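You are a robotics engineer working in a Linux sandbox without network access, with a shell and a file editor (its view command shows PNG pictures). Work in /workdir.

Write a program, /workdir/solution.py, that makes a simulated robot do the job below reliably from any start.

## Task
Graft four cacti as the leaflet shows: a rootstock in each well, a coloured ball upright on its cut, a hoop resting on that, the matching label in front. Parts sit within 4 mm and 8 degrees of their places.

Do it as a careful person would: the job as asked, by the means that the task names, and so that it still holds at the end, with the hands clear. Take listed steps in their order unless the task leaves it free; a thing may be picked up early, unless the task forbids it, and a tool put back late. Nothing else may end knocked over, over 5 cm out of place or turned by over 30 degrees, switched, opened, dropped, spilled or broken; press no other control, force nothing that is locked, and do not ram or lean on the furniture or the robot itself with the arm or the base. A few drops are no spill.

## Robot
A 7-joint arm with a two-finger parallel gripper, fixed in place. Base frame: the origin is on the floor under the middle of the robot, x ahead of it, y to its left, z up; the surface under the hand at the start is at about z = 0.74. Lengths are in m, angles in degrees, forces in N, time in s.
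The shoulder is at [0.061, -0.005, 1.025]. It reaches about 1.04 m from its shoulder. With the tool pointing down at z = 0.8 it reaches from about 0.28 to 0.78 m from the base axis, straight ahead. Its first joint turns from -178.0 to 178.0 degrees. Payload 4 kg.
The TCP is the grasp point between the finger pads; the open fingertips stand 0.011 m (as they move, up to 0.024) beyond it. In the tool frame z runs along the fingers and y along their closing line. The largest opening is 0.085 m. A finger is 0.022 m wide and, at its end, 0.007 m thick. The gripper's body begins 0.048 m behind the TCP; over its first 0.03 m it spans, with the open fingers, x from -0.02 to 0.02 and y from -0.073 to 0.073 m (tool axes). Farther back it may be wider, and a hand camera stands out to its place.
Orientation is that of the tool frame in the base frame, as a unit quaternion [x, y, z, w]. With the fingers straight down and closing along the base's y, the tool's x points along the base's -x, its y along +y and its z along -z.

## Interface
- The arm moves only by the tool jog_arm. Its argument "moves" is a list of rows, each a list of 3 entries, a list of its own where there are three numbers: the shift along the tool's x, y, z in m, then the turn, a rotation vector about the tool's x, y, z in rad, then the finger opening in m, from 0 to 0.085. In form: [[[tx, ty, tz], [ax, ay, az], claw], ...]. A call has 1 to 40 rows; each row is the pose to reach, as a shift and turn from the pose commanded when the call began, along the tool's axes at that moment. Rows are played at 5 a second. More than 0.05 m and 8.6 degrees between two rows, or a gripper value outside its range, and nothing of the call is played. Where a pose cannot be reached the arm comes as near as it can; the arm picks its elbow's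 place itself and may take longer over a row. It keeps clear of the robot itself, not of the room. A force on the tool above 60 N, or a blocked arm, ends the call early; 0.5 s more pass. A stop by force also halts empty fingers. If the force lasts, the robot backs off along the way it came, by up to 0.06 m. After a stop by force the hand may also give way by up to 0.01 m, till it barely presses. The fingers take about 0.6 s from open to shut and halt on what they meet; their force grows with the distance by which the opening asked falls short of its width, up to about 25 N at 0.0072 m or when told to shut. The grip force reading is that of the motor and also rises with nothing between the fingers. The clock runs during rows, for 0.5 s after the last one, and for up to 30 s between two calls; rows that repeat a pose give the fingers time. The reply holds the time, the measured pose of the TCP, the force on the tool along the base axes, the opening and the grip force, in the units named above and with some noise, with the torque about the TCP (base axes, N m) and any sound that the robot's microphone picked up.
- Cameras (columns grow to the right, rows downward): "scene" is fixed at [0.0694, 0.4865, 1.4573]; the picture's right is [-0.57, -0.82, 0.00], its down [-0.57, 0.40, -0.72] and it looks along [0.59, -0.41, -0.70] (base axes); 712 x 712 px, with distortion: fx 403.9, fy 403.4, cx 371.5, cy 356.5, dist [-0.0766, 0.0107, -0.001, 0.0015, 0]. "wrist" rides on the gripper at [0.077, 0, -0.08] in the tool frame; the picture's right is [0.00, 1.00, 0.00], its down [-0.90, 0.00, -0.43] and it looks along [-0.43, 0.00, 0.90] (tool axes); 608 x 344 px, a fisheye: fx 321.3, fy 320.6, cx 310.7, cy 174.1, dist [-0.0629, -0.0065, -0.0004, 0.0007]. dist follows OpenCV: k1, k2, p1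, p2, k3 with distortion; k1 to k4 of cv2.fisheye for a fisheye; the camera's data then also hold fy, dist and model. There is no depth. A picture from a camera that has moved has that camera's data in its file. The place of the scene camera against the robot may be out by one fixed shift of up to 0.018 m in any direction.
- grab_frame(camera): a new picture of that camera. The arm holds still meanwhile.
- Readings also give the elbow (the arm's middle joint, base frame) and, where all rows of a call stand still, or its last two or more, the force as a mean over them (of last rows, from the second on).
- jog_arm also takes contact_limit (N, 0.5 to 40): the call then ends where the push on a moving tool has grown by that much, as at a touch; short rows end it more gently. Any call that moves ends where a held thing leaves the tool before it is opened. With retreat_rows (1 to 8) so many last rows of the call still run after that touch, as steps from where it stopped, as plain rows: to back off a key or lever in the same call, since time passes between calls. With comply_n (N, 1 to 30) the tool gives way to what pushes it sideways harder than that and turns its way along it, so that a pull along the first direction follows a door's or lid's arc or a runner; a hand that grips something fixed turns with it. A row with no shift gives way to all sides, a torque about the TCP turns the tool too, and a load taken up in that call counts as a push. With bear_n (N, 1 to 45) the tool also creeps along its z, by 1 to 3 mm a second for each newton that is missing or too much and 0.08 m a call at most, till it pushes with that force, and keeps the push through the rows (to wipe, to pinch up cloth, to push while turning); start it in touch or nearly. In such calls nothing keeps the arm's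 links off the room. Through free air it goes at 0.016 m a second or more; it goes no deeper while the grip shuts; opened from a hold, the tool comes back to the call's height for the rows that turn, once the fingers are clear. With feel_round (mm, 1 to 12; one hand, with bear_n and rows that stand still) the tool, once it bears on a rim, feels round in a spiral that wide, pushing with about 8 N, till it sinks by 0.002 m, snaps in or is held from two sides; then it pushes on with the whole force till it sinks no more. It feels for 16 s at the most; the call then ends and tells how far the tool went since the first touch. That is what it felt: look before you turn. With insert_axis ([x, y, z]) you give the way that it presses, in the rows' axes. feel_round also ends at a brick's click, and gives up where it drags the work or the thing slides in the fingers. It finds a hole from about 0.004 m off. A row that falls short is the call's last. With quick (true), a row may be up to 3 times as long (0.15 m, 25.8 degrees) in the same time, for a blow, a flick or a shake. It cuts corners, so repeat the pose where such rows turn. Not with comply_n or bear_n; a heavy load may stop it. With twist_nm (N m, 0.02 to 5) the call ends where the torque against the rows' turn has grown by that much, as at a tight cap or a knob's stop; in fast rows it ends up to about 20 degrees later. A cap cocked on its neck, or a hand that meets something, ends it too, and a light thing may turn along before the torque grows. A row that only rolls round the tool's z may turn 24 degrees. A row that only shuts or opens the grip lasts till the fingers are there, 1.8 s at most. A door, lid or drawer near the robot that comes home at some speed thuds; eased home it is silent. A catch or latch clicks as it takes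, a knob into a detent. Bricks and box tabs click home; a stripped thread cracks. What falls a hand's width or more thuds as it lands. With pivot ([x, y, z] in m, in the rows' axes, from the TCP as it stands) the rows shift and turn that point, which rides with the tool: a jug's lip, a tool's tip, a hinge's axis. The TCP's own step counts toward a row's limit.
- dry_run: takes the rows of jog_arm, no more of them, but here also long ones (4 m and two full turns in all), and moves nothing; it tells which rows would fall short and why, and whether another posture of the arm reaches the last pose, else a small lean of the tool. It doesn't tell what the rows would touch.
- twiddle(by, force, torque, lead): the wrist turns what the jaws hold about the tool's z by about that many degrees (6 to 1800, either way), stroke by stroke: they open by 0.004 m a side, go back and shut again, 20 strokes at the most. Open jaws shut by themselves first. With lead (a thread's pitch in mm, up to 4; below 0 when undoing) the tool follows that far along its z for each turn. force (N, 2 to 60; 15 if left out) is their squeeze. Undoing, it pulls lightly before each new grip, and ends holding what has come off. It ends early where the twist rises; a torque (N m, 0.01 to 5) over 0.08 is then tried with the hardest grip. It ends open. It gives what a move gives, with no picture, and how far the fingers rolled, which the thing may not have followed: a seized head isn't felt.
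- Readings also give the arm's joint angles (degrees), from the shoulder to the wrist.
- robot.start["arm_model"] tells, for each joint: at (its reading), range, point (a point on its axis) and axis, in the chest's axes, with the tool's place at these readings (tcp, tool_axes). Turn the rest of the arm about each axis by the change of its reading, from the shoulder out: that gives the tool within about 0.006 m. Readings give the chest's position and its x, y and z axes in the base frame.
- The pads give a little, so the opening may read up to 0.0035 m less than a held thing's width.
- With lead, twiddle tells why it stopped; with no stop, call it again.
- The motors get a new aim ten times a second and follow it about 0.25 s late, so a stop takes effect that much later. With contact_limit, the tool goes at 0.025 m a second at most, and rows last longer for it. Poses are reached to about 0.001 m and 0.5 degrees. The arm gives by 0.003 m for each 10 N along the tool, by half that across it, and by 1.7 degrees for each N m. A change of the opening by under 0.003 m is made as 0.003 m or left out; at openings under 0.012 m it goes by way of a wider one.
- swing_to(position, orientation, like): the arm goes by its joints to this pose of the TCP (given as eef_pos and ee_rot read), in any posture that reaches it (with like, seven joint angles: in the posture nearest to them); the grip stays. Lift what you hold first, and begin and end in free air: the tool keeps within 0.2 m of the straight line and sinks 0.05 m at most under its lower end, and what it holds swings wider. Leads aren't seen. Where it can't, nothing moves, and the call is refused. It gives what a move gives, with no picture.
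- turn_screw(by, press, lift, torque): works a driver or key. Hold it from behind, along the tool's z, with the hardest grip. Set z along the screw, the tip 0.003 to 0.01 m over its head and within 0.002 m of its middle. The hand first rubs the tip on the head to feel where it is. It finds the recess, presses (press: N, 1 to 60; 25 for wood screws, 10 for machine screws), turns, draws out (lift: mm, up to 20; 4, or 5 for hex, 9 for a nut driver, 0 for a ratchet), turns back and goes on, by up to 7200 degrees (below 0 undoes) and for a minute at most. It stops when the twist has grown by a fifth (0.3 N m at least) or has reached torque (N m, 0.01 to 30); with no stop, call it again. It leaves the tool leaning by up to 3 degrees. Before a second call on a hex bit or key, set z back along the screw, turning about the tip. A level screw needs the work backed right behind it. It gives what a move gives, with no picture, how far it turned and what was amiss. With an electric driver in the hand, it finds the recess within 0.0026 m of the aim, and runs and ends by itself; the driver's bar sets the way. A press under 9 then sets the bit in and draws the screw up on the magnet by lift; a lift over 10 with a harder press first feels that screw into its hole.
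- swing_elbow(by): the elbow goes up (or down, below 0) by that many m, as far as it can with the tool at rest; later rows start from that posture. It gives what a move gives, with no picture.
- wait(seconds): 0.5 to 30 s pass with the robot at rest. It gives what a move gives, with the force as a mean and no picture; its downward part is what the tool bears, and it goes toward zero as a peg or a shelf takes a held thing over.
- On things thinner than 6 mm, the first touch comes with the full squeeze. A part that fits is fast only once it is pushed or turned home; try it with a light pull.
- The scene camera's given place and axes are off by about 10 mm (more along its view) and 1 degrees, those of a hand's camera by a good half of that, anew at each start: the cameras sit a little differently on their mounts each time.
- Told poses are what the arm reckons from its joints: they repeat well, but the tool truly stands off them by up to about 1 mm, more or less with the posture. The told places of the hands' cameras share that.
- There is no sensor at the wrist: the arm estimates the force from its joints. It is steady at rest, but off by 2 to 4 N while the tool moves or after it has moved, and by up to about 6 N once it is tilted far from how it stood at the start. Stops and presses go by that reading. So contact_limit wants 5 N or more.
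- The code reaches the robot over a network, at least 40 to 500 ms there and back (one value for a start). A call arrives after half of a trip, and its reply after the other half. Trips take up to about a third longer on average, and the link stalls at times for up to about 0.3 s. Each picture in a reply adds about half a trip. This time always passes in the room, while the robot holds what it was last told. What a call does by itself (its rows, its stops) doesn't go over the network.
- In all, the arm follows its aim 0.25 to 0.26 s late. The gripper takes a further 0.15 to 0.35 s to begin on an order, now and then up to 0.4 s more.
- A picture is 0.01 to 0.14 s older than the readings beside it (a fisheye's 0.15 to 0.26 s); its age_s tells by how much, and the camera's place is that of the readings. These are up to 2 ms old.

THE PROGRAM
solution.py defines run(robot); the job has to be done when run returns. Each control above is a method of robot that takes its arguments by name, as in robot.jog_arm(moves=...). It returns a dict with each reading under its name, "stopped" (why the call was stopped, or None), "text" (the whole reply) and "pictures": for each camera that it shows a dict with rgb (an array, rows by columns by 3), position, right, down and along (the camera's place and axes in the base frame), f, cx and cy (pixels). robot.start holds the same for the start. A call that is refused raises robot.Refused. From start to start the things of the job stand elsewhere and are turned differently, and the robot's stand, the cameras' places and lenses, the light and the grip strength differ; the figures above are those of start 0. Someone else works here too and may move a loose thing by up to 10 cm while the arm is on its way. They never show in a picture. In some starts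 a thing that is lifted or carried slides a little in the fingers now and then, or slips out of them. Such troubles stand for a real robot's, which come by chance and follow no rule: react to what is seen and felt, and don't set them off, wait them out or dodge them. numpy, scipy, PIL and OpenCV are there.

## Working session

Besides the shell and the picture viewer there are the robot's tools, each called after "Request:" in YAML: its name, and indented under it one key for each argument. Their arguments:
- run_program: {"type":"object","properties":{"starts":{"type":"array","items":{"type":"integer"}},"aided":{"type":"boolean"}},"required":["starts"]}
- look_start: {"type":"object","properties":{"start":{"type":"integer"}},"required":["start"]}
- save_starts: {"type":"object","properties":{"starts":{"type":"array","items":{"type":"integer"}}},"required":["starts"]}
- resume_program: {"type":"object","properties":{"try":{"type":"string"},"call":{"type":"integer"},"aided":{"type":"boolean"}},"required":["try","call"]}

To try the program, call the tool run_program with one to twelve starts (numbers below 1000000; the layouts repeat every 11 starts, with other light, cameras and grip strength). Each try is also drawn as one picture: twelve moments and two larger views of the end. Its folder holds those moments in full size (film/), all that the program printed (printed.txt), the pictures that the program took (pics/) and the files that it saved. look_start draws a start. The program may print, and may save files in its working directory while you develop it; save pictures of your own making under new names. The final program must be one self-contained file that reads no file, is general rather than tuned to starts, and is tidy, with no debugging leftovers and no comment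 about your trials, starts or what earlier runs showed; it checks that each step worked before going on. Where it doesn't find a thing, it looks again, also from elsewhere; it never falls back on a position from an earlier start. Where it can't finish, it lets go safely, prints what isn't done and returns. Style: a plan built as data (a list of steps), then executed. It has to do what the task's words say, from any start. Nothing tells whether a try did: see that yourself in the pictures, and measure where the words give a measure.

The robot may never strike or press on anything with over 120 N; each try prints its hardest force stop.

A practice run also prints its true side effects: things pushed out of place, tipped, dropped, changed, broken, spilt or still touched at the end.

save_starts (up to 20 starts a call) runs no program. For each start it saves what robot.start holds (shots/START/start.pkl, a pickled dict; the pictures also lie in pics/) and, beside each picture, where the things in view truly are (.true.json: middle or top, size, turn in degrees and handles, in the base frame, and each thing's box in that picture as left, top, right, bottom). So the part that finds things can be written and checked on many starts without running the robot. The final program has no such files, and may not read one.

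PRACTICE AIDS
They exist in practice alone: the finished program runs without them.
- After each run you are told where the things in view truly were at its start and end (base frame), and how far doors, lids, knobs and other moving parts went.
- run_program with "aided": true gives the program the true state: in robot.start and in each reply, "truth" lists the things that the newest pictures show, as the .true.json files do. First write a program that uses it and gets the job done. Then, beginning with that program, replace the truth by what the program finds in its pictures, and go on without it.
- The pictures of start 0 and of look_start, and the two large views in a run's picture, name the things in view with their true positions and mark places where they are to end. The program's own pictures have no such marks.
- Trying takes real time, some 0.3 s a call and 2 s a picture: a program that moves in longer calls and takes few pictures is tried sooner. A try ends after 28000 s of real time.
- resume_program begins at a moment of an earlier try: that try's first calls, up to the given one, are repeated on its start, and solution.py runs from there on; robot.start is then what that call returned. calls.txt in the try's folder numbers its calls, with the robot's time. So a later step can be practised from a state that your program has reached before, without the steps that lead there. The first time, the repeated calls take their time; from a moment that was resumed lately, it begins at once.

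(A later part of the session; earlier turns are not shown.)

View /workdir/v/z0.png

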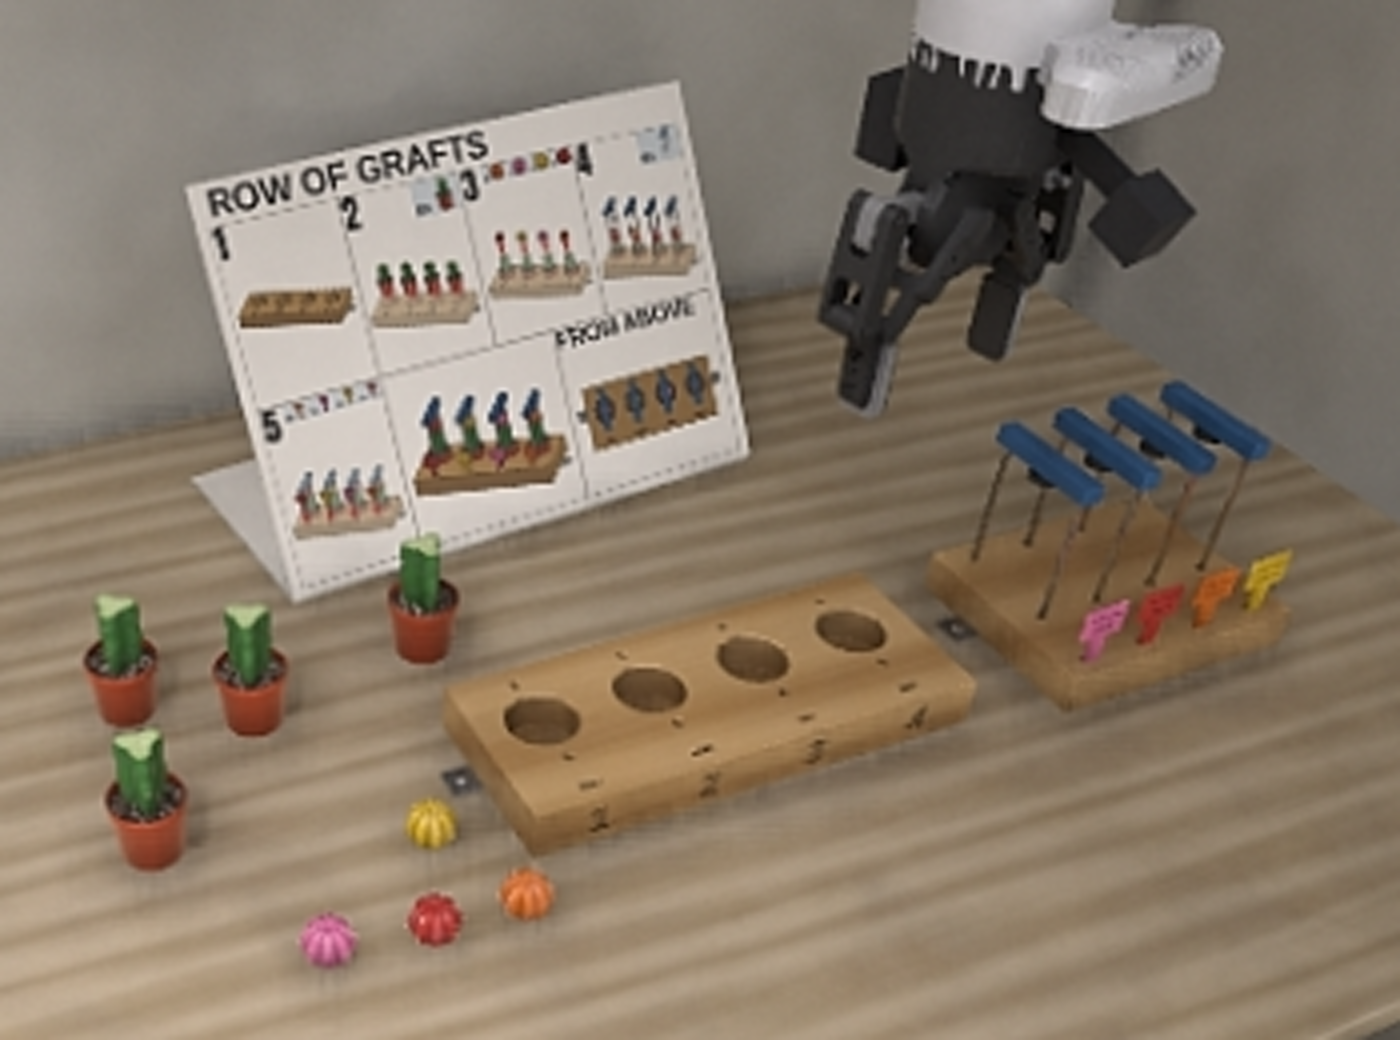

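View /workdir/v/all.png

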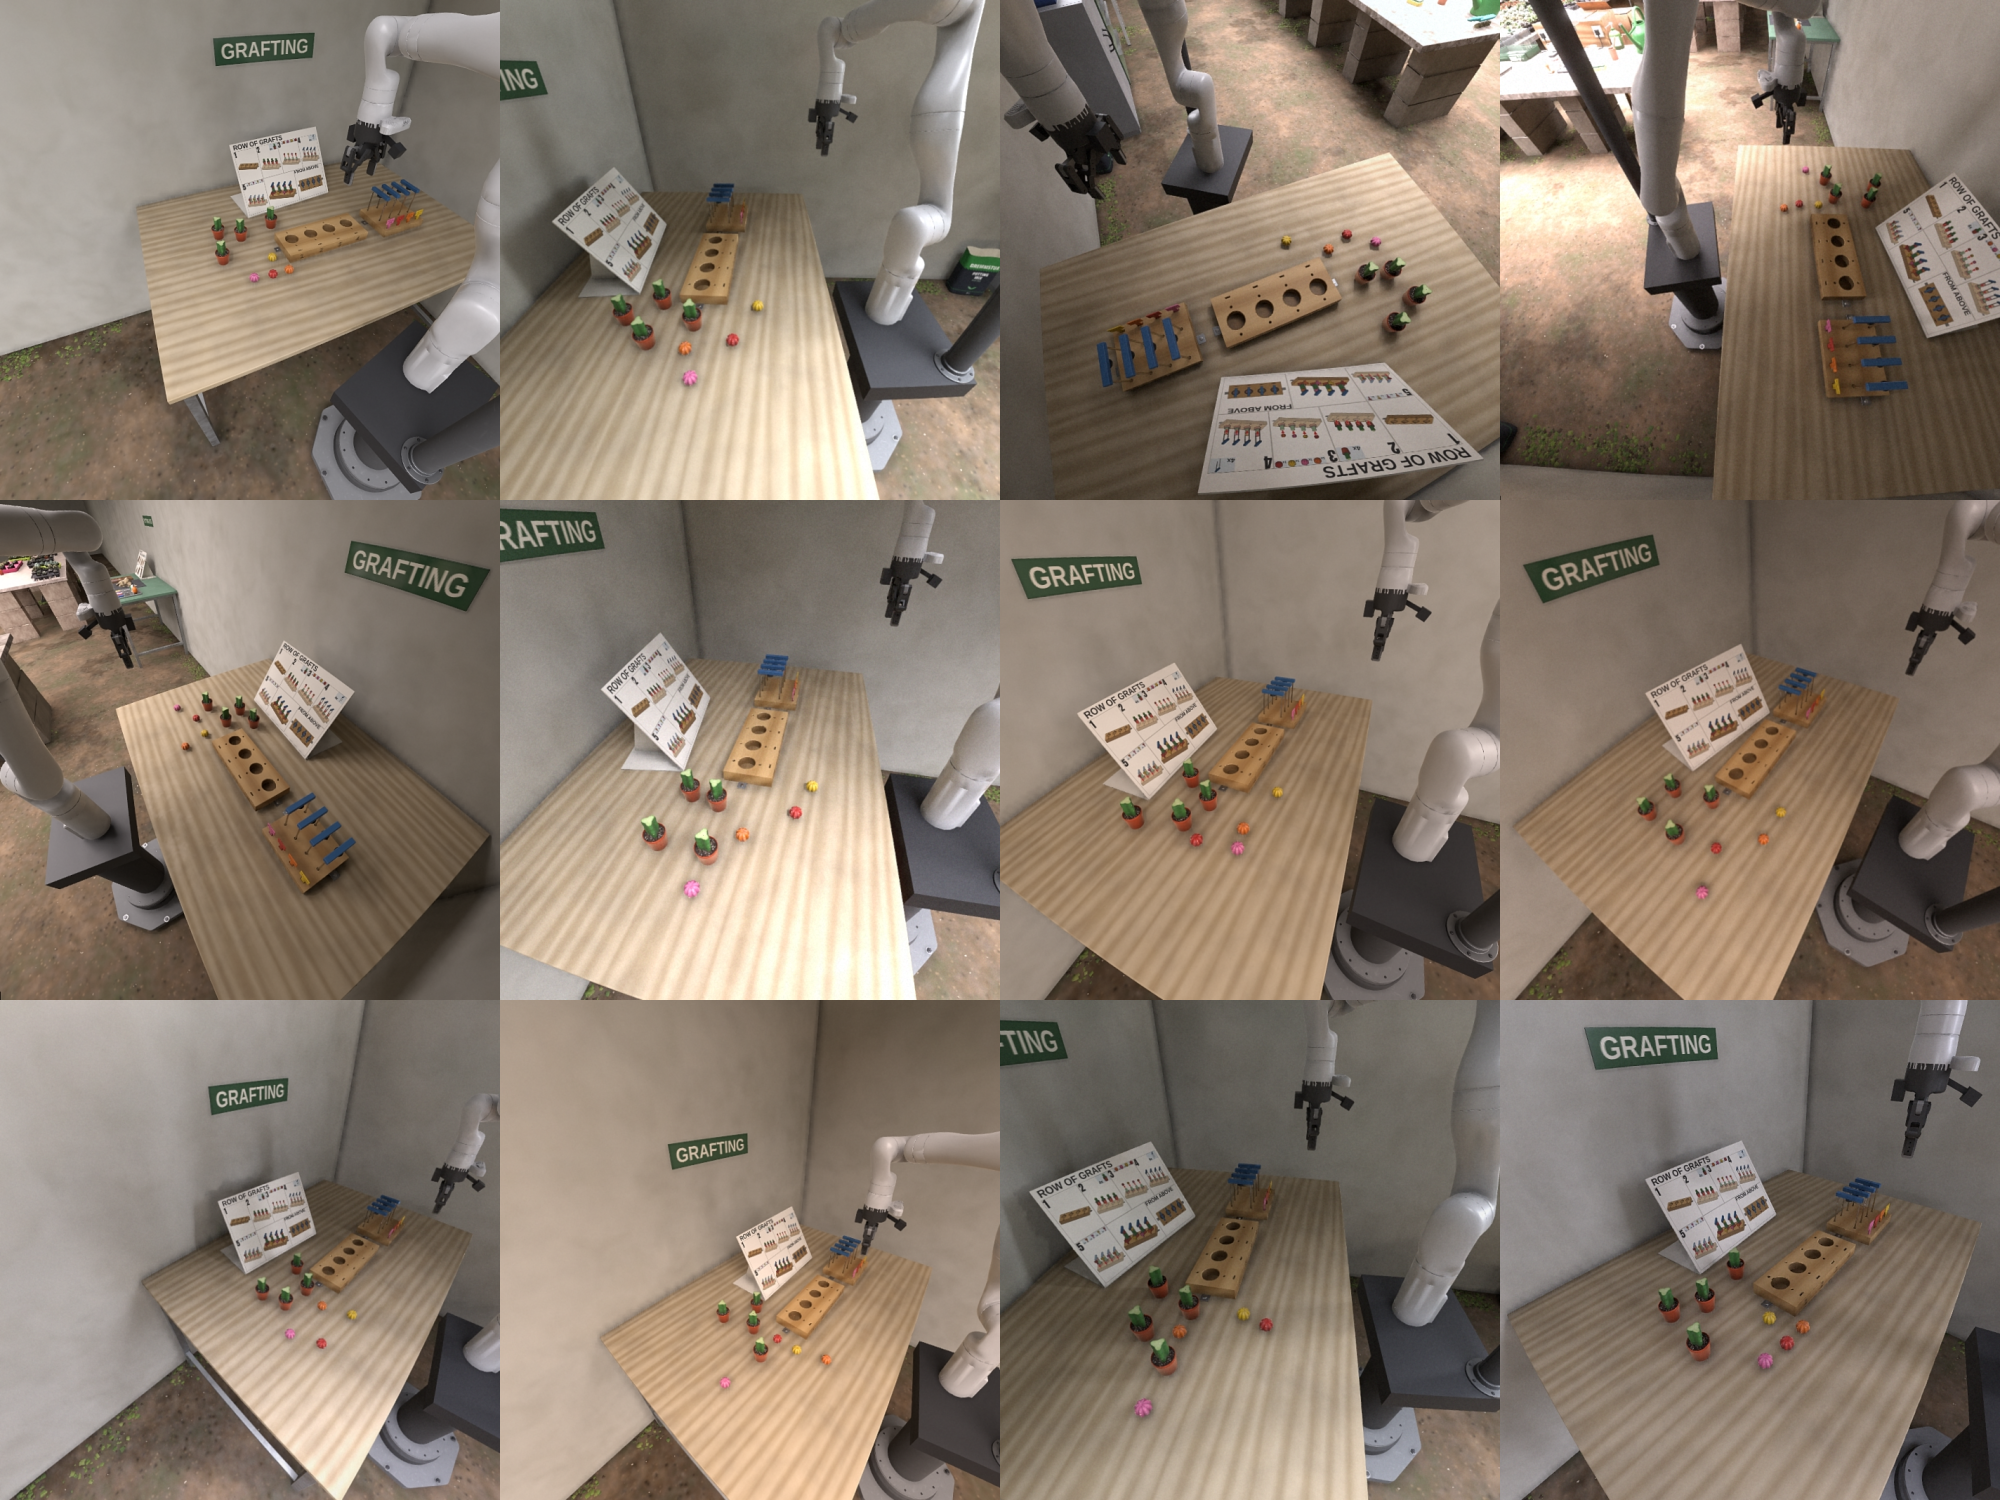

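View /workdir/v/allw.png

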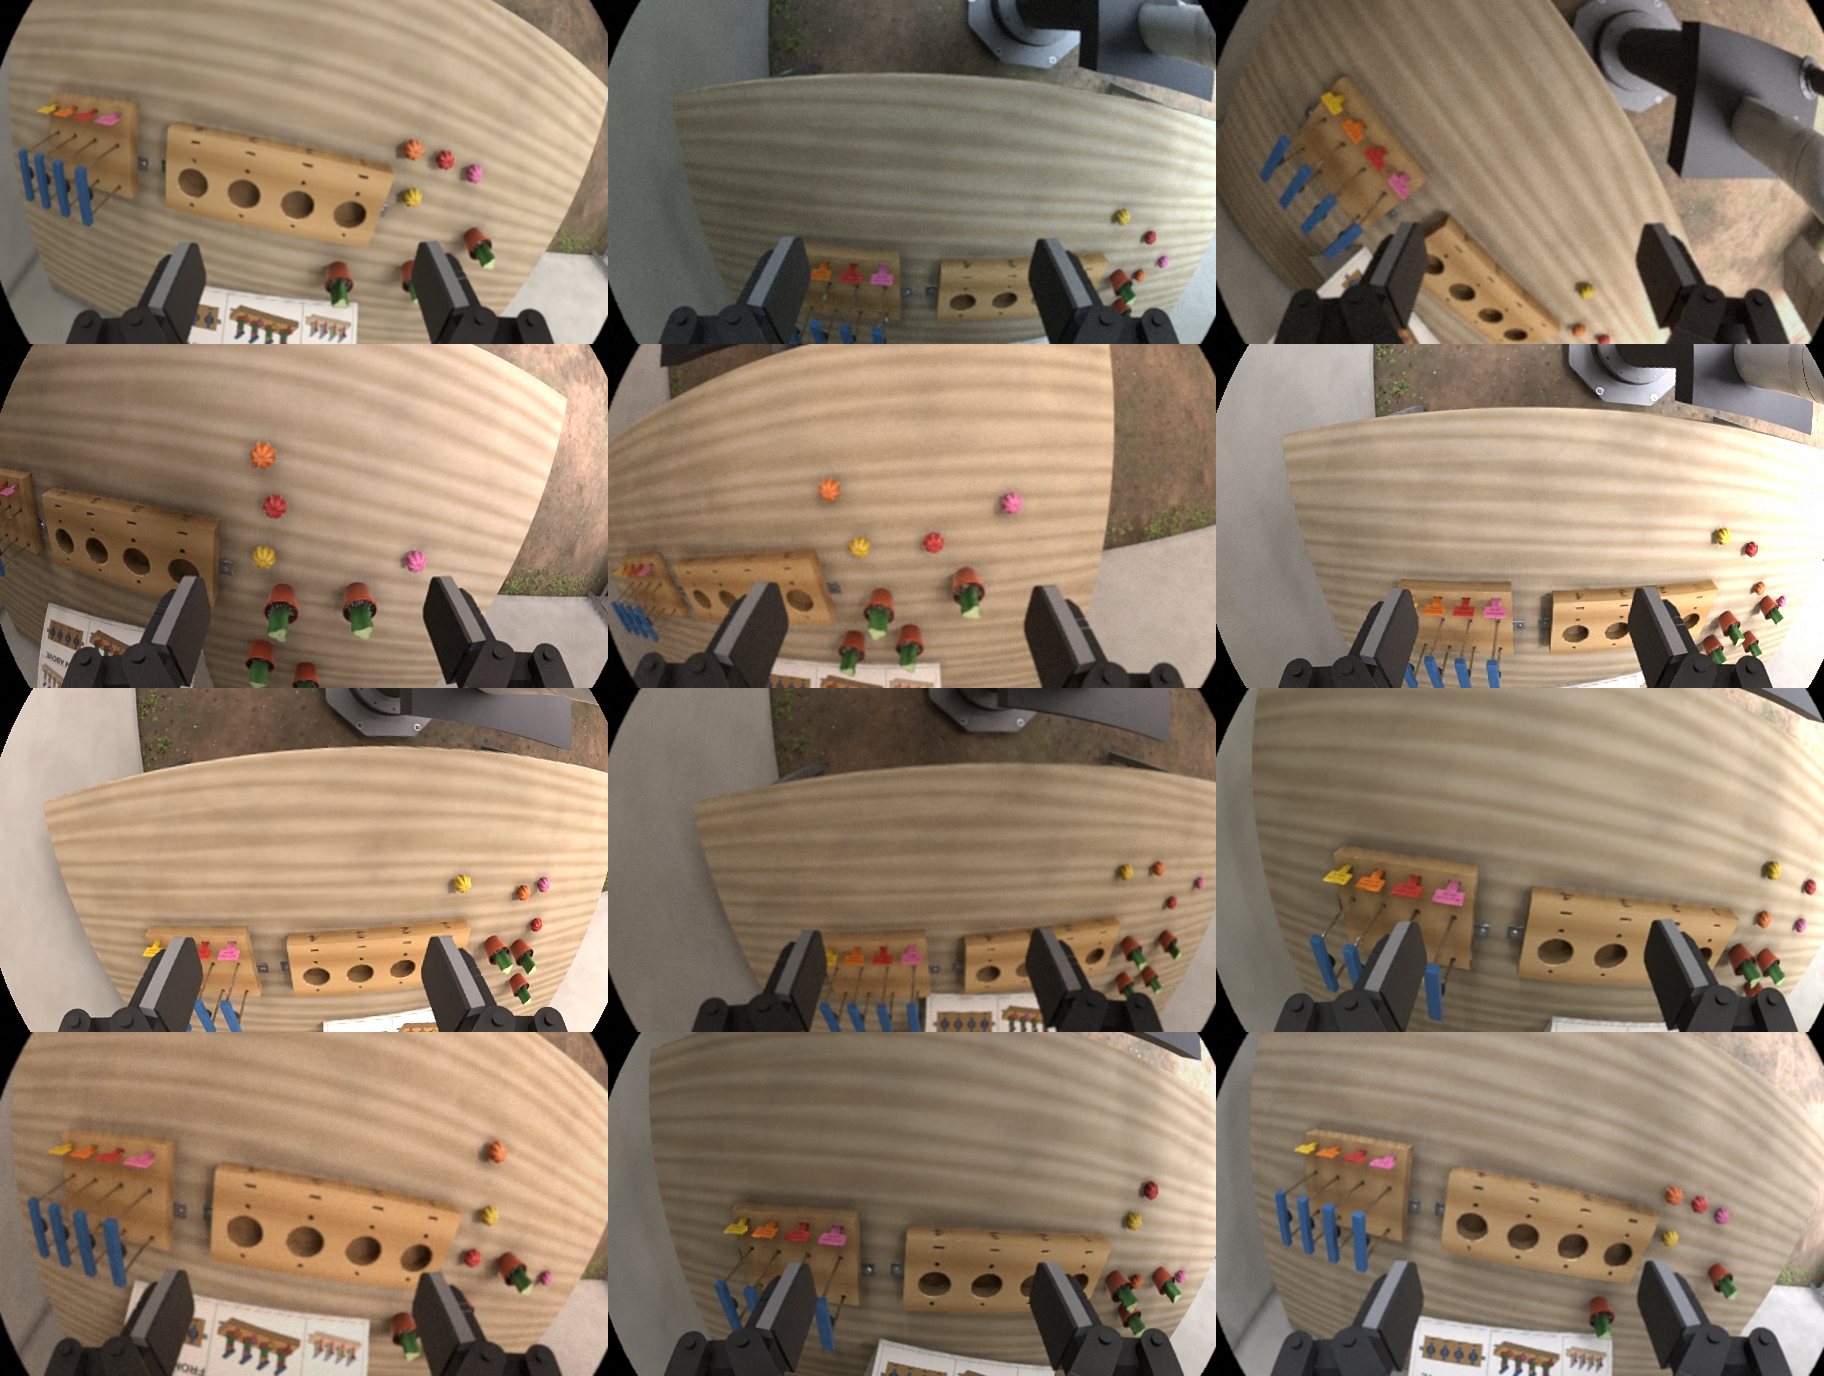

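```bash
cd /workdir; python3 -c "
import json,numpy as np
for s in range(20):
    th={}
    for c in ('scene','wrist'):
        for t in json.load(open(f'shots/{s}/pics/000_{c}.true.json'))['things']:
            th[(t['name'],tuple(t['centre']))]=t
    print('start',s,len(th))
    for kind in ('rootstock','ball','hoop','label'):
        print('  ',kind,[ (k[0][0] if kind in('ball','label') else '',k[1],t['yaw'],t['tilt'],round(float(np.hypot(*k[1][:2])),2)) for k,t in sorted(th.items()) if kind in k[0]], set(tuple(t['size']) for k,t in th.items() if kind in k[0]))
    print('   other',[t for k,t in th.items() if not any(x in k[0] for x in ('rootstock','ball','hoop','label'))])
"
```

```text
start 0 16
   rootstock [('', (0.714, 0.206, 0.785), -80.0, 0, 0.74), ('', (0.776, -0.052, 0.785), -69.0, 0, 0.78), ('', (0.782, 0.088, 0.785), -95.0, 0, 0.79), ('', (0.842, 0.152, 0.785), -110.0, 0, 0.86)] {(0.05, 0.05, 0.09)}
   ball [('o', (0.538, 0.05, 0.753), -127.0, 0, 0.54), ('p', (0.577, 0.167, 0.753), -79.0, 0, 0.6), ('r', (0.553, 0.107, 0.753), -122.0, 0, 0.56), ('y', (0.619, 0.06, 0.753), -114.0, 0, 0.62)] {(0.03, 0.03, 0.026)}
   hoop [('', (0.519, -0.561, 0.812), -13.0, 2, 0.76), ('', (0.53, -0.513, 0.812), -13.0, 2, 0.74), ('', (0.542, -0.464, 0.812), -13.0, 2, 0.71), ('', (0.553, -0.415, 0.812), -13.0, 2, 0.69)] {(0.092, 0.022, 0.136)}
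   label [('o', (0.443, -0.49, 0.782), -103.0, 0, 0.66), ('p', (0.466, -0.393, 0.782), -103.0, 0, 0.61), ('r', (0.455, -0.442, 0.782), -103.0, 0, 0.63), ('y', (0.432, -0.539, 0.782), -103.0, 0, 0.69)] {(0.034, 0.002, 0.064)}
   other []
start 1 15
   rootstock [('', (0.582, 0.05, 0.785), -82.0, 0, 0.58), ('', (0.683, -0.02, 0.785), 15.0, 0, 0.68), ('', (0.69, 0.11, 0.785), -77.0, 0, 0.7), ('', (0.772, 0.04, 0.785), -104.0, 0, 0.77)] {(0.05, 0.05, 0.09)}
   ball [('o', (0.587, 0.127, 0.753), -53.0, 0, 0.6), ('p', (0.56, 0.2, 0.753), 105.0, 0, 0.59), ('r', (0.474, 0.1, 0.753), -82.0, 0, 0.48), ('y', (0.414, -0.012, 0.753), -102.0, 0, 0.41)] {(0.03, 0.03, 0.026)}
   hoop [('', (0.574, -0.604, 0.812), -1.0, 2, 0.83), ('', (0.575, -0.554, 0.812), -1.0, 2, 0.8), ('', (0.576, -0.504, 0.812), -1.0, 2, 0.77), ('', (0.577, -0.455, 0.812), -1.0, 2, 0.73)] {(0.092, 0.022, 0.136)}
   label [('o', (0.485, -0.551, 0.782), -91.0, 0, 0.73), ('p', (0.487, -0.451, 0.782), -91.0, 0, 0.66), ('r', (0.486, -0.501, 0.782), -91.0, 0, 0.7)] {(0.034, 0.002, 0.064)}
   other []
start 2 16
   rootstock [('', (0.632, -0.327, 0.785), 116.0, 0, 0.71), ('', (0.705, -0.297, 0.785), -130.0, 0, 0.77), ('', (0.718, -0.447, 0.785), -142.0, 0, 0.85), ('', (0.773, -0.361, 0.785), 113.0, 0, 0.85)] {(0.05, 0.05, 0.09)}
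   ball [('o', (0.523, -0.262, 0.753), -146.0, 0, 0.58), ('p', (0.664, -0.202, 0.753), -143.0, 0, 0.69), ('r', (0.574, -0.196, 0.753), 39.0, 0, 0.61), ('y', (0.392, -0.263, 0.753), -132.0, 0, 0.47)] {(0.03, 0.03, 0.026)}
   hoop [('', (0.076, -0.71, 0.812), -54.0, 2, 0.71), ('', (0.117, -0.681, 0.812), -54.0, 2, 0.69), ('', (0.158, -0.652, 0.812), -54.0, 2, 0.67), ('', (0.198, -0.622, 0.812), -54.0, 2, 0.65)] {(0.092, 0.022, 0.136)}
   label [('o', (0.066, -0.606, 0.782), -144.0, 0, 0.61), ('p', (0.147, -0.548, 0.782), -144.0, 0, 0.57), ('r', (0.107, -0.577, 0.782), -144.0, 0, 0.59), ('y', (0.025, -0.636, 0.782), -144.0, 0, 0.64)] {(0.034, 0.002, 0.064)}
   other []
start 3 16
   rootstock [('', (0.656, 0.247, 0.785), -100.0, 0, 0.7), ('', (0.659, 0.135, 0.785), 145.0, 0, 0.67), ('', (0.788, 0.091, 0.785), -134.0, 0, 0.79), ('', (0.85, 0.169, 0.785), -97.0, 0, 0.87)] {(0.05, 0.05, 0.09)}
   ball [('o', (0.443, 0.119, 0.753), -70.0, 0, 0.46), ('p', (0.594, 0.328, 0.753), 55.0, 0, 0.68), ('r', (0.509, 0.131, 0.753), -168.0, 0, 0.53), ('y', (0.585, 0.113, 0.753), -108.0, 0, 0.6)] {(0.03, 0.03, 0.026)}
   hoop [('', (0.512, -0.528, 0.812), -10.0, 2, 0.74), ('', (0.521, -0.479, 0.812), -10.0, 2, 0.71), ('', (0.53, -0.429, 0.812), -10.0, 2, 0.68), ('', (0.539, -0.38, 0.812), -10.0, 2, 0.66)] {(0.092, 0.022, 0.136)}
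   label [('o', (0.433, -0.461, 0.782), -100.0, 0, 0.63), ('p', (0.451, -0.362, 0.782), -100.0, 0, 0.58), ('r', (0.442, -0.411, 0.782), -100.0, 0, 0.6), ('y', (0.424, -0.51, 0.782), -100.0, 0, 0.66)] {(0.034, 0.002, 0.064)}
   other []
start 4 16
   rootstock [('', (0.559, 0.405, 0.785), -79.0, 0, 0.69), ('', (0.602, 0.267, 0.785), -17.0, 0, 0.66), ('', (0.684, 0.314, 0.785), -99.0, 0, 0.75), ('', (0.706, 0.209, 0.785), -94.0, 0, 0.74)] {(0.05, 0.05, 0.09)}
   ball [('o', (0.406, 0.204, 0.753), -101.0, 0, 0.45), ('p', (0.424, 0.46, 0.753), -10.0, 0, 0.63), ('r', (0.488, 0.351, 0.753), -81.0, 0, 0.6), ('y', (0.497, 0.241, 0.753), -69.0, 0, 0.55)] {(0.03, 0.03, 0.026)}
   hoop [('', (0.645, -0.247, 0.812), 7.0, 2, 0.69), ('', (0.652, -0.296, 0.812), 7.0, 2, 0.72), ('', (0.658, -0.346, 0.812), 7.0, 2, 0.74), ('', (0.664, -0.396, 0.812), 7.0, 2, 0.77)] {(0.092, 0.022, 0.136)}
   label [('o', (0.569, -0.356, 0.782), -83.0, 0, 0.67), ('p', (0.556, -0.256, 0.782), -83.0, 0, 0.61), ('r', (0.562, -0.306, 0.782), -83.0, 0, 0.64), ('y', (0.575, -0.405, 0.782), -83.0, 0, 0.7)] {(0.034, 0.002, 0.064)}
   other []
start 5 15
   rootstock [('', (0.591, 0.221, 0.785), -91.0, 0, 0.63), ('', (0.613, 0.084, 0.785), -21.0, 0, 0.62), ('', (0.69, 0.069, 0.785), -99.0, 0, 0.69), ('', (0.712, 0.215, 0.785), -110.0, 0, 0.74)] {(0.05, 0.05, 0.09)}
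   ball [('o', (0.53, 0.158, 0.753), -102.0, 0, 0.55), ('p', (0.597, 0.297, 0.753), -86.0, 0, 0.67), ('r', (0.419, 0.072, 0.753), -95.0, 0, 0.43), ('y', (0.386, -0.022, 0.753), 22.0, 0, 0.39)] {(0.03, 0.03, 0.026)}
   hoop [('', (0.577, -0.584, 0.812), 0.0, 2, 0.82), ('', (0.577, -0.534, 0.812), 0.0, 2, 0.79), ('', (0.577, -0.484, 0.812), 0.0, 2, 0.75), ('', (0.577, -0.434, 0.812), 0.0, 2, 0.72)] {(0.092, 0.022, 0.136)}
   label [('o', (0.487, -0.532, 0.782), -90.0, 0, 0.72), ('p', (0.487, -0.432, 0.782), -90.0, 0, 0.65), ('r', (0.487, -0.482, 0.782), -90.0, 0, 0.69)] {(0.034, 0.002, 0.064)}
   other []
start 6 16
   rootstock [('', (0.583, 0.108, 0.785), -93.0, 0, 0.59), ('', (0.604, 0.194, 0.785), -166.0, 0, 0.63), ('', (0.685, 0.055, 0.785), -70.0, 0, 0.69), ('', (0.725, 0.249, 0.785), -61.0, 0, 0.77)] {(0.05, 0.05, 0.09)}
   ball [('o', (0.455, 0.14, 0.753), -117.0, 0, 0.48), ('p', (0.439, 0.196, 0.753), -110.0, 0, 0.48), ('r', (0.541, 0.222, 0.753), -78.0, 0, 0.58), ('y', (0.428, -0.015, 0.753), -88.0, 0, 0.43)] {(0.03, 0.03, 0.026)}
   hoop [('', (0.622, -0.405, 0.812), 4.0, 2, 0.74), ('', (0.625, -0.455, 0.812), 4.0, 2, 0.77), ('', (0.628, -0.504, 0.812), 4.0, 2, 0.81), ('', (0.631, -0.554, 0.812), 4.0, 2, 0.84)] {(0.092, 0.022, 0.136)}
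   label [('o', (0.538, -0.509, 0.782), -86.0, 0, 0.74), ('p', (0.532, -0.409, 0.782), -86.0, 0, 0.67), ('r', (0.535, -0.459, 0.782), -86.0, 0, 0.7), ('y', (0.542, -0.558, 0.782), -86.0, 0, 0.78)] {(0.034, 0.002, 0.064)}
   other []
start 7 16
   rootstock [('', (0.624, 0.231, 0.785), -112.0, 0, 0.67), ('', (0.627, 0.379, 0.785), -38.0, 0, 0.73), ('', (0.751, 0.274, 0.785), -69.0, 0, 0.8), ('', (0.754, 0.378, 0.785), -106.0, 0, 0.84)] {(0.05, 0.05, 0.09)}
   ball [('o', (0.423, 0.24, 0.753), -123.0, 0, 0.49), ('p', (0.467, 0.445, 0.753), -123.0, 0, 0.65), ('r', (0.514, 0.338, 0.753), -78.0, 0, 0.62), ('y', (0.429, 0.139, 0.753), -104.0, 0, 0.45)] {(0.03, 0.03, 0.026)}
   hoop [('', (0.654, -0.265, 0.812), 4.0, 2, 0.71), ('', (0.658, -0.315, 0.812), 4.0, 2, 0.73), ('', (0.661, -0.365, 0.812), 4.0, 2, 0.76), ('', (0.665, -0.415, 0.812), 4.0, 2, 0.78)] {(0.092, 0.022, 0.136)}
   label [('o', (0.571, -0.37, 0.782), -86.0, 0, 0.68), ('p', (0.564, -0.27, 0.782), -86.0, 0, 0.63), ('r', (0.568, -0.32, 0.782), -86.0, 0, 0.65), ('y', (0.575, -0.42, 0.782), -86.0, 0, 0.71)] {(0.034, 0.002, 0.064)}
   other []
start 8 16
   rootstock [('', (0.621, 0.067, 0.785), -117.0, 0, 0.62), ('', (0.651, 0.166, 0.785), -90.0, 0, 0.67), ('', (0.703, -0.006, 0.785), -95.0, 0, 0.7), ('', (0.741, 0.176, 0.785), 143.0, 0, 0.76)] {(0.05, 0.05, 0.09)}
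   ball [('o', (0.543, 0.1, 0.753), -96.0, 0, 0.55), ('p', (0.579, 0.256, 0.753), -122.0, 0, 0.63), ('r', (0.484, 0.23, 0.753), -127.0, 0, 0.54), ('y', (0.444, 0.078, 0.753), 107.0, 0, 0.45)] {(0.03, 0.03, 0.026)}
   hoop [('', (0.509, -0.575, 0.812), -9.0, 2, 0.77), ('', (0.517, -0.525, 0.812), -9.0, 2, 0.74), ('', (0.525, -0.476, 0.812), -9.0, 2, 0.71), ('', (0.533, -0.427, 0.812), -9.0, 2, 0.68)] {(0.092, 0.022, 0.136)}
   label [('o', (0.429, -0.509, 0.782), -99.0, 0, 0.67), ('p', (0.445, -0.411, 0.782), -99.0, 0, 0.61), ('r', (0.437, -0.46, 0.782), -99.0, 0, 0.63), ('y', (0.421, -0.559, 0.782), -99.0, 0, 0.7)] {(0.034, 0.002, 0.064)}
   other []
start 9 16
   rootstock [('', (0.646, 0.195, 0.785), -80.0, 0, 0.67), ('', (0.725, 0.107, 0.785), 52.0, 0, 0.73), ('', (0.765, 0.01, 0.785), -131.0, 0, 0.77), ('', (0.854, 0.117, 0.785), 62.0, 0, 0.86)] {(0.05, 0.05, 0.09)}
   ball [('o', (0.448, 0.108, 0.753), -133.0, 0, 0.46), ('p', (0.695, 0.331, 0.753), -103.0, 0, 0.77), ('r', (0.626, 0.108, 0.753), -100.0, 0, 0.64), ('y', (0.549, 0.118, 0.753), 4.0, 0, 0.56)] {(0.03, 0.03, 0.026)}
   hoop [('', (0.515, -0.528, 0.812), -10.0, 2, 0.74), ('', (0.524, -0.479, 0.812), -10.0, 2, 0.71), ('', (0.533, -0.43, 0.812), -10.0, 2, 0.68), ('', (0.542, -0.381, 0.812), -10.0, 2, 0.66)] {(0.092, 0.022, 0.136)}
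   label [('o', (0.436, -0.461, 0.782), -100.0, 0, 0.63), ('p', (0.454, -0.363, 0.782), -100.0, 0, 0.58), ('r', (0.445, -0.412, 0.782), -100.0, 0, 0.61), ('y', (0.427, -0.51, 0.782), -100.0, 0, 0.67)] {(0.034, 0.002, 0.064)}
   other []
start 10 16
   rootstock [('', (0.615, 0.065, 0.785), -97.0, 0, 0.62), ('', (0.624, 0.209, 0.785), -123.0, 0, 0.66), ('', (0.704, 0.138, 0.785), -86.0, 0, 0.72), ('', (0.719, 0.008, 0.785), 79.0, 0, 0.72)] {(0.05, 0.05, 0.09)}
   ball [('o', (0.623, 0.128, 0.753), -125.0, 0, 0.64), ('p', (0.638, 0.3, 0.753), 145.0, 0, 0.71), ('r', (0.426, 0.084, 0.753), -90.0, 0, 0.43), ('y', (0.484, 0.059, 0.753), -127.0, 0, 0.49)] {(0.03, 0.03, 0.026)}
   hoop [('', (0.555, -0.577, 0.812), -4.0, 2, 0.8), ('', (0.559, -0.527, 0.812), -4.0, 2, 0.77), ('', (0.563, -0.478, 0.812), -4.0, 2, 0.74), ('', (0.567, -0.428, 0.812), -4.0, 2, 0.71)] {(0.092, 0.022, 0.136)}
   label [('o', (0.47, -0.519, 0.782), -94.0, 0, 0.7), ('p', (0.477, -0.419, 0.782), -94.0, 0, 0.63), ('r', (0.473, -0.469, 0.782), -94.0, 0, 0.67), ('y', (0.466, -0.569, 0.782), -94.0, 0, 0.74)] {(0.034, 0.002, 0.064)}
   other []
start 11 16
   rootstock [('', (0.714, 0.206, 0.785), -80.0, 0, 0.74), ('', (0.776, -0.052, 0.785), -69.0, 0, 0.78), ('', (0.782, 0.088, 0.785), -95.0, 0, 0.79), ('', (0.842, 0.152, 0.785), -110.0, 0, 0.86)] {(0.05, 0.05, 0.09)}
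   ball [('o', (0.538, 0.05, 0.753), -127.0, 0, 0.54), ('p', (0.577, 0.167, 0.753), -79.0, 0, 0.6), ('r', (0.553, 0.107, 0.753), -122.0, 0, 0.56), ('y', (0.619, 0.06, 0.753), -114.0, 0, 0.62)] {(0.03, 0.03, 0.026)}
   hoop [('', (0.519, -0.561, 0.812), -13.0, 2, 0.76), ('', (0.53, -0.513, 0.812), -13.0, 2, 0.74), ('', (0.542, -0.464, 0.812), -13.0, 2, 0.71), ('', (0.553, -0.415, 0.812), -13.0, 2, 0.69)] {(0.092, 0.022, 0.136)}
   label [('o', (0.443, -0.49, 0.782), -103.0, 0, 0.66), ('p', (0.466, -0.393, 0.782), -103.0, 0, 0.61), ('r', (0.455, -0.442, 0.782), -103.0, 0, 0.63), ('y', (0.432, -0.539, 0.782), -103.0, 0, 0.69)] {(0.034, 0.002, 0.064)}
   other []
start 12 16
   rootstock [('', (0.582, 0.05, 0.785), -82.0, 0, 0.58), ('', (0.683, -0.02, 0.785), 15.0, 0, 0.68), ('', (0.69, 0.11, 0.785), -77.0, 0, 0.7), ('', (0.772, 0.04, 0.785), -104.0, 0, 0.77)] {(0.05, 0.05, 0.09)}
   ball [('o', (0.587, 0.127, 0.753), -53.0, 0, 0.6), ('p', (0.56, 0.2, 0.753), 105.0, 0, 0.59), ('r', (0.474, 0.1, 0.753), -82.0, 0, 0.48), ('y', (0.414, -0.012, 0.753), -102.0, 0, 0.41)] {(0.03, 0.03, 0.026)}
   hoop [('', (0.574, -0.604, 0.812), -1.0, 2, 0.83), ('', (0.575, -0.554, 0.812), -1.0, 2, 0.8), ('', (0.576, -0.504, 0.812), -1.0, 2, 0.77), ('', (0.577, -0.455, 0.812), -1.0, 2, 0.73)] {(0.092, 0.022, 0.136)}
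   label [('o', (0.485, -0.551, 0.782), -91.0, 0, 0.73), ('p', (0.487, -0.451, 0.782), -91.0, 0, 0.66), ('r', (0.486, -0.501, 0.782), -91.0, 0, 0.7), ('y', (0.484, -0.601, 0.782), -91.0, 0, 0.77)] {(0.034, 0.002, 0.064)}
   other []
start 13 16
   rootstock [('', (0.632, -0.327, 0.785), 116.0, 0, 0.71), ('', (0.705, -0.297, 0.785), -130.0, 0, 0.77), ('', (0.718, -0.447, 0.785), -142.0, 0, 0.85), ('', (0.773, -0.361, 0.785), 113.0, 0, 0.85)] {(0.05, 0.05, 0.09)}
   ball [('o', (0.523, -0.262, 0.753), -146.0, 0, 0.58), ('p', (0.664, -0.202, 0.753), -143.0, 0, 0.69), ('r', (0.574, -0.196, 0.753), 39.0, 0, 0.61), ('y', (0.392, -0.263, 0.753), -132.0, 0, 0.47)] {(0.03, 0.03, 0.026)}
   hoop [('', (0.076, -0.71, 0.812), -54.0, 2, 0.71), ('', (0.117, -0.681, 0.812), -54.0, 2, 0.69), ('', (0.158, -0.652, 0.812), -54.0, 2, 0.67), ('', (0.198, -0.622, 0.812), -54.0, 2, 0.65)] {(0.092, 0.022, 0.136)}
   label [('o', (0.066, -0.606, 0.782), -144.0, 0, 0.61), ('p', (0.147, -0.548, 0.782), -144.0, 0, 0.57), ('r', (0.107, -0.577, 0.782), -144.0, 0, 0.59), ('y', (0.025, -0.636, 0.782), -144.0, 0, 0.64)] {(0.034, 0.002, 0.064)}
   other []
start 14 16
   rootstock [('', (0.656, 0.247, 0.785), -100.0, 0, 0.7), ('', (0.659, 0.135, 0.785), 145.0, 0, 0.67), ('', (0.788, 0.091, 0.785), -134.0, 0, 0.79), ('', (0.85, 0.169, 0.785), -97.0, 0, 0.87)] {(0.05, 0.05, 0.09)}
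   ball [('o', (0.443, 0.119, 0.753), -70.0, 0, 0.46), ('p', (0.594, 0.328, 0.753), 55.0, 0, 0.68), ('r', (0.509, 0.131, 0.753), -168.0, 0, 0.53), ('y', (0.585, 0.113, 0.753), -108.0, 0, 0.6)] {(0.03, 0.03, 0.026)}
   hoop [('', (0.512, -0.528, 0.812), -10.0, 2, 0.74), ('', (0.521, -0.479, 0.812), -10.0, 2, 0.71), ('', (0.53, -0.429, 0.812), -10.0, 2, 0.68), ('', (0.539, -0.38, 0.812), -10.0, 2, 0.66)] {(0.092, 0.022, 0.136)}
   label [('o', (0.433, -0.461, 0.782), -100.0, 0, 0.63), ('p', (0.451, -0.362, 0.782), -100.0, 0, 0.58), ('r', (0.442, -0.411, 0.782), -100.0, 0, 0.6), ('y', (0.424, -0.51, 0.782), -100.0, 0, 0.66)] {(0.034, 0.002, 0.064)}
   other []
start 15 16
   rootstock [('', (0.559, 0.405, 0.785), -79.0, 0, 0.69), ('', (0.602, 0.267, 0.785), -17.0, 0, 0.66), ('', (0.684, 0.314, 0.785), -99.0, 0, 0.75), ('', (0.706, 0.209, 0.785), -94.0, 0, 0.74)] {(0.05, 0.05, 0.09)}
   ball [('o', (0.406, 0.204, 0.753), -101.0, 0, 0.45), ('p', (0.424, 0.46, 0.753), -10.0, 0, 0.63), ('r', (0.488, 0.351, 0.753), -81.0, 0, 0.6), ('y', (0.497, 0.241, 0.753), -69.0, 0, 0.55)] {(0.03, 0.03, 0.026)}
   hoop [('', (0.645, -0.247, 0.812), 7.0, 2, 0.69), ('', (0.652, -0.296, 0.812), 7.0, 2, 0.72), ('', (0.658, -0.346, 0.812), 7.0, 2, 0.74), ('', (0.664, -0.396, 0.812), 7.0, 2, 0.77)] {(0.092, 0.022, 0.136)}
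   label [('o', (0.569, -0.356, 0.782), -83.0, 0, 0.67), ('p', (0.556, -0.256, 0.782), -83.0, 0, 0.61), ('r', (0.562, -0.306, 0.782), -83.0, 0, 0.64), ('y', (0.575, -0.405, 0.782), -83.0, 0, 0.7)] {(0.034, 0.002, 0.064)}
   other []
start 16 16
   rootstock [('', (0.591, 0.221, 0.785), -91.0, 0, 0.63), ('', (0.613, 0.084, 0.785), -21.0, 0, 0.62), ('', (0.69, 0.069, 0.785), -99.0, 0, 0.69), ('', (0.712, 0.215, 0.785), -110.0, 0, 0.74)] {(0.05, 0.05, 0.09)}
   ball [('o', (0.53, 0.158, 0.753), -102.0, 0, 0.55), ('p', (0.597, 0.297, 0.753), -86.0, 0, 0.67), ('r', (0.419, 0.072, 0.753), -95.0, 0, 0.43), ('y', (0.386, -0.022, 0.753), 22.0, 0, 0.39)] {(0.03, 0.03, 0.026)}
   hoop [('', (0.577, -0.584, 0.812), 0.0, 2, 0.82), ('', (0.577, -0.534, 0.812), 0.0, 2, 0.79), ('', (0.577, -0.484, 0.812), 0.0, 2, 0.75), ('', (0.577, -0.434, 0.812), 0.0, 2, 0.72)] {(0.092, 0.022, 0.136)}
   label [('o', (0.487, -0.532, 0.782), -90.0, 0, 0.72), ('p', (0.487, -0.432, 0.782), -90.0, 0, 0.65), ('r', (0.487, -0.482, 0.782), -90.0, 0, 0.69), ('y', (0.487, -0.582, 0.782), -90.0, 0, 0.76)] {(0.034, 0.002, 0.064)}
   other []
start 17 16
   rootstock [('', (0.583, 0.108, 0.785), -93.0, 0, 0.59), ('', (0.604, 0.194, 0.785), -166.0, 0, 0.63), ('', (0.685, 0.055, 0.785), -70.0, 0, 0.69), ('', (0.725, 0.249, 0.785), -61.0, 0, 0.77)] {(0.05, 0.05, 0.09)}
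   ball [('o', (0.455, 0.14, 0.753), -117.0, 0, 0.48), ('p', (0.439, 0.196, 0.753), -110.0, 0, 0.48), ('r', (0.541, 0.221, 0.753), -78.0, 0, 0.58), ('y', (0.428, -0.015, 0.753), -88.0, 0, 0.43)] {(0.03, 0.03, 0.026)}
   hoop [('', (0.621, -0.405, 0.812), 4.0, 2, 0.74), ('', (0.625, -0.455, 0.812), 4.0, 2, 0.77), ('', (0.628, -0.505, 0.812), 4.0, 2, 0.81), ('', (0.631, -0.555, 0.812), 4.0, 2, 0.84)] {(0.092, 0.022, 0.136)}
   label [('o', (0.538, -0.509, 0.782), -86.0, 0, 0.74), ('p', (0.531, -0.409, 0.782), -86.0, 0, 0.67), ('r', (0.535, -0.459, 0.782), -86.0, 0, 0.7), ('y', (0.541, -0.559, 0.782), -86.0, 0, 0.78)] {(0.034, 0.002, 0.064)}
   other []
start 18 16
   rootstock [('', (0.624, 0.231, 0.785), -112.0, 0, 0.67), ('', (0.627, 0.379, 0.785), -38.0, 0, 0.73), ('', (0.752, 0.274, 0.785), -69.0, 0, 0.8), ('', (0.754, 0.378, 0.785), -106.0, 0, 0.84)] {(0.05, 0.05, 0.09)}
   ball [('o', (0.423, 0.24, 0.753), -123.0, 0, 0.49), ('p', (0.467, 0.445, 0.753), -123.0, 0, 0.65), ('r', (0.514, 0.337, 0.753), -78.0, 0, 0.61), ('y', (0.429, 0.139, 0.753), -104.0, 0, 0.45)] {(0.03, 0.03, 0.026)}
   hoop [('', (0.654, -0.265, 0.812), 4.0, 2, 0.71), ('', (0.658, -0.315, 0.812), 4.0, 2, 0.73), ('', (0.661, -0.365, 0.812), 4.0, 2, 0.76), ('', (0.665, -0.415, 0.812), 4.0, 2, 0.78)] {(0.092, 0.022, 0.136)}
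   label [('o', (0.571, -0.37, 0.782), -86.0, 0, 0.68), ('p', (0.564, -0.27, 0.782), -86.0, 0, 0.63), ('r', (0.568, -0.32, 0.782), -86.0, 0, 0.65), ('y', (0.575, -0.42, 0.782), -86.0, 0, 0.71)] {(0.034, 0.002, 0.064)}
   other []
start 19 16
   rootstock [('', (0.621, 0.067, 0.785), -118.0, 0, 0.62), ('', (0.651, 0.166, 0.785), -90.0, 0, 0.67), ('', (0.703, -0.007, 0.785), -95.0, 0, 0.7), ('', (0.741, 0.176, 0.785), 143.0, 0, 0.76)] {(0.05, 0.05, 0.09)}
   ball [('o', (0.543, 0.1, 0.753), -96.0, 0, 0.55), ('p', (0.579, 0.256, 0.753), -122.0, 0, 0.63), ('r', (0.484, 0.23, 0.753), -127.0, 0, 0.54), ('y', (0.444, 0.077, 0.753), 107.0, 0, 0.45)] {(0.03, 0.03, 0.026)}
   hoop [('', (0.509, -0.575, 0.812), -9.0, 2, 0.77), ('', (0.517, -0.526, 0.812), -9.0, 2, 0.74), ('', (0.525, -0.476, 0.812), -9.0, 2, 0.71), ('', (0.533, -0.427, 0.812), -9.0, 2, 0.68)] {(0.092, 0.022, 0.136)}
   label [('o', (0.428, -0.51, 0.782), -99.0, 0, 0.67), ('p', (0.444, -0.411, 0.782), -99.0, 0, 0.61), ('r', (0.436, -0.46, 0.782), -99.0, 0, 0.63), ('y', (0.421, -0.559, 0.782), -99.0, 0, 0.7)] {(0.034, 0.002, 0.064)}
   other []
```

Request:
look_start:
  start: 2

```text
clock: 0.0
eef_pos: [0.0298, -0.3753, 1.0731]
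ee_rot: [0.0, 1.0, 0.0, 0.0]
wrist_force: [0.0, 0.0, 0.0]
moment: [0.0, 0.0, 0.0]
opening: 0.0851
grasp_force: 0.0
joint angles: [-94.9, 9.2, -0.1, 91.4, 0.0, 79.4, -85.3]
elbow: [0.049, -0.0662, 1.4398]
chest position: [0.0, 0.0, 1.025]
chest axes: [[1.0, 0.0, 0.0], [0.0, 1.0, 0.0], [0.0, 0.0, 1.0]]
pictures: runs/002_start2/pics/000_scene.png, runs/002_start2/pics/000_wrist.png
```

View /workdir/runs/002_start2/pics/000_scene.png

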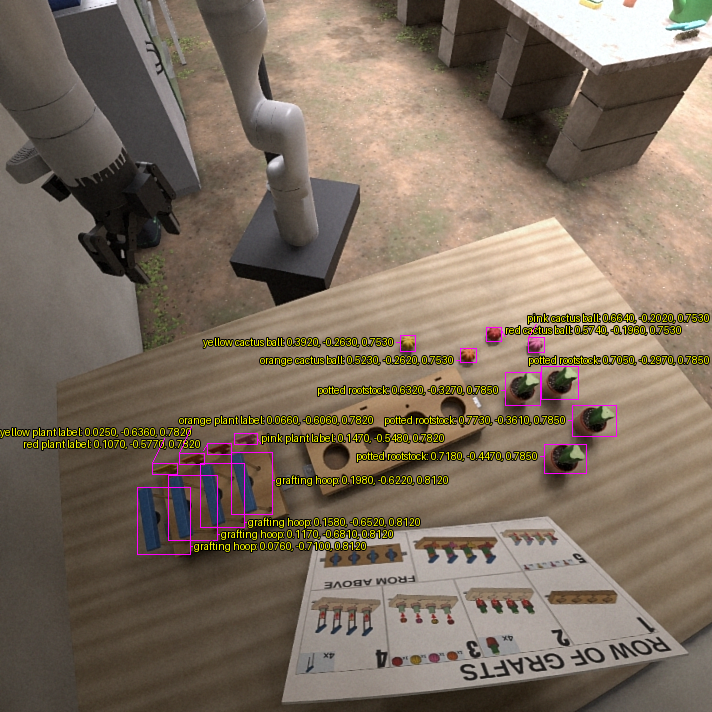

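```bash
cd /workdir; python3 -c "
import cv2, numpy as np
im=cv2.imread('shots/2/pics/000_scene.png')
c=im[500:712,270:700][::-1,::-1]
cv2.imwrite('v/z2.png',cv2.resize(c,None,fx=4,fy=4,interpolation=cv2.INTER_CUBIC))
"
```

```text
(no output)
```

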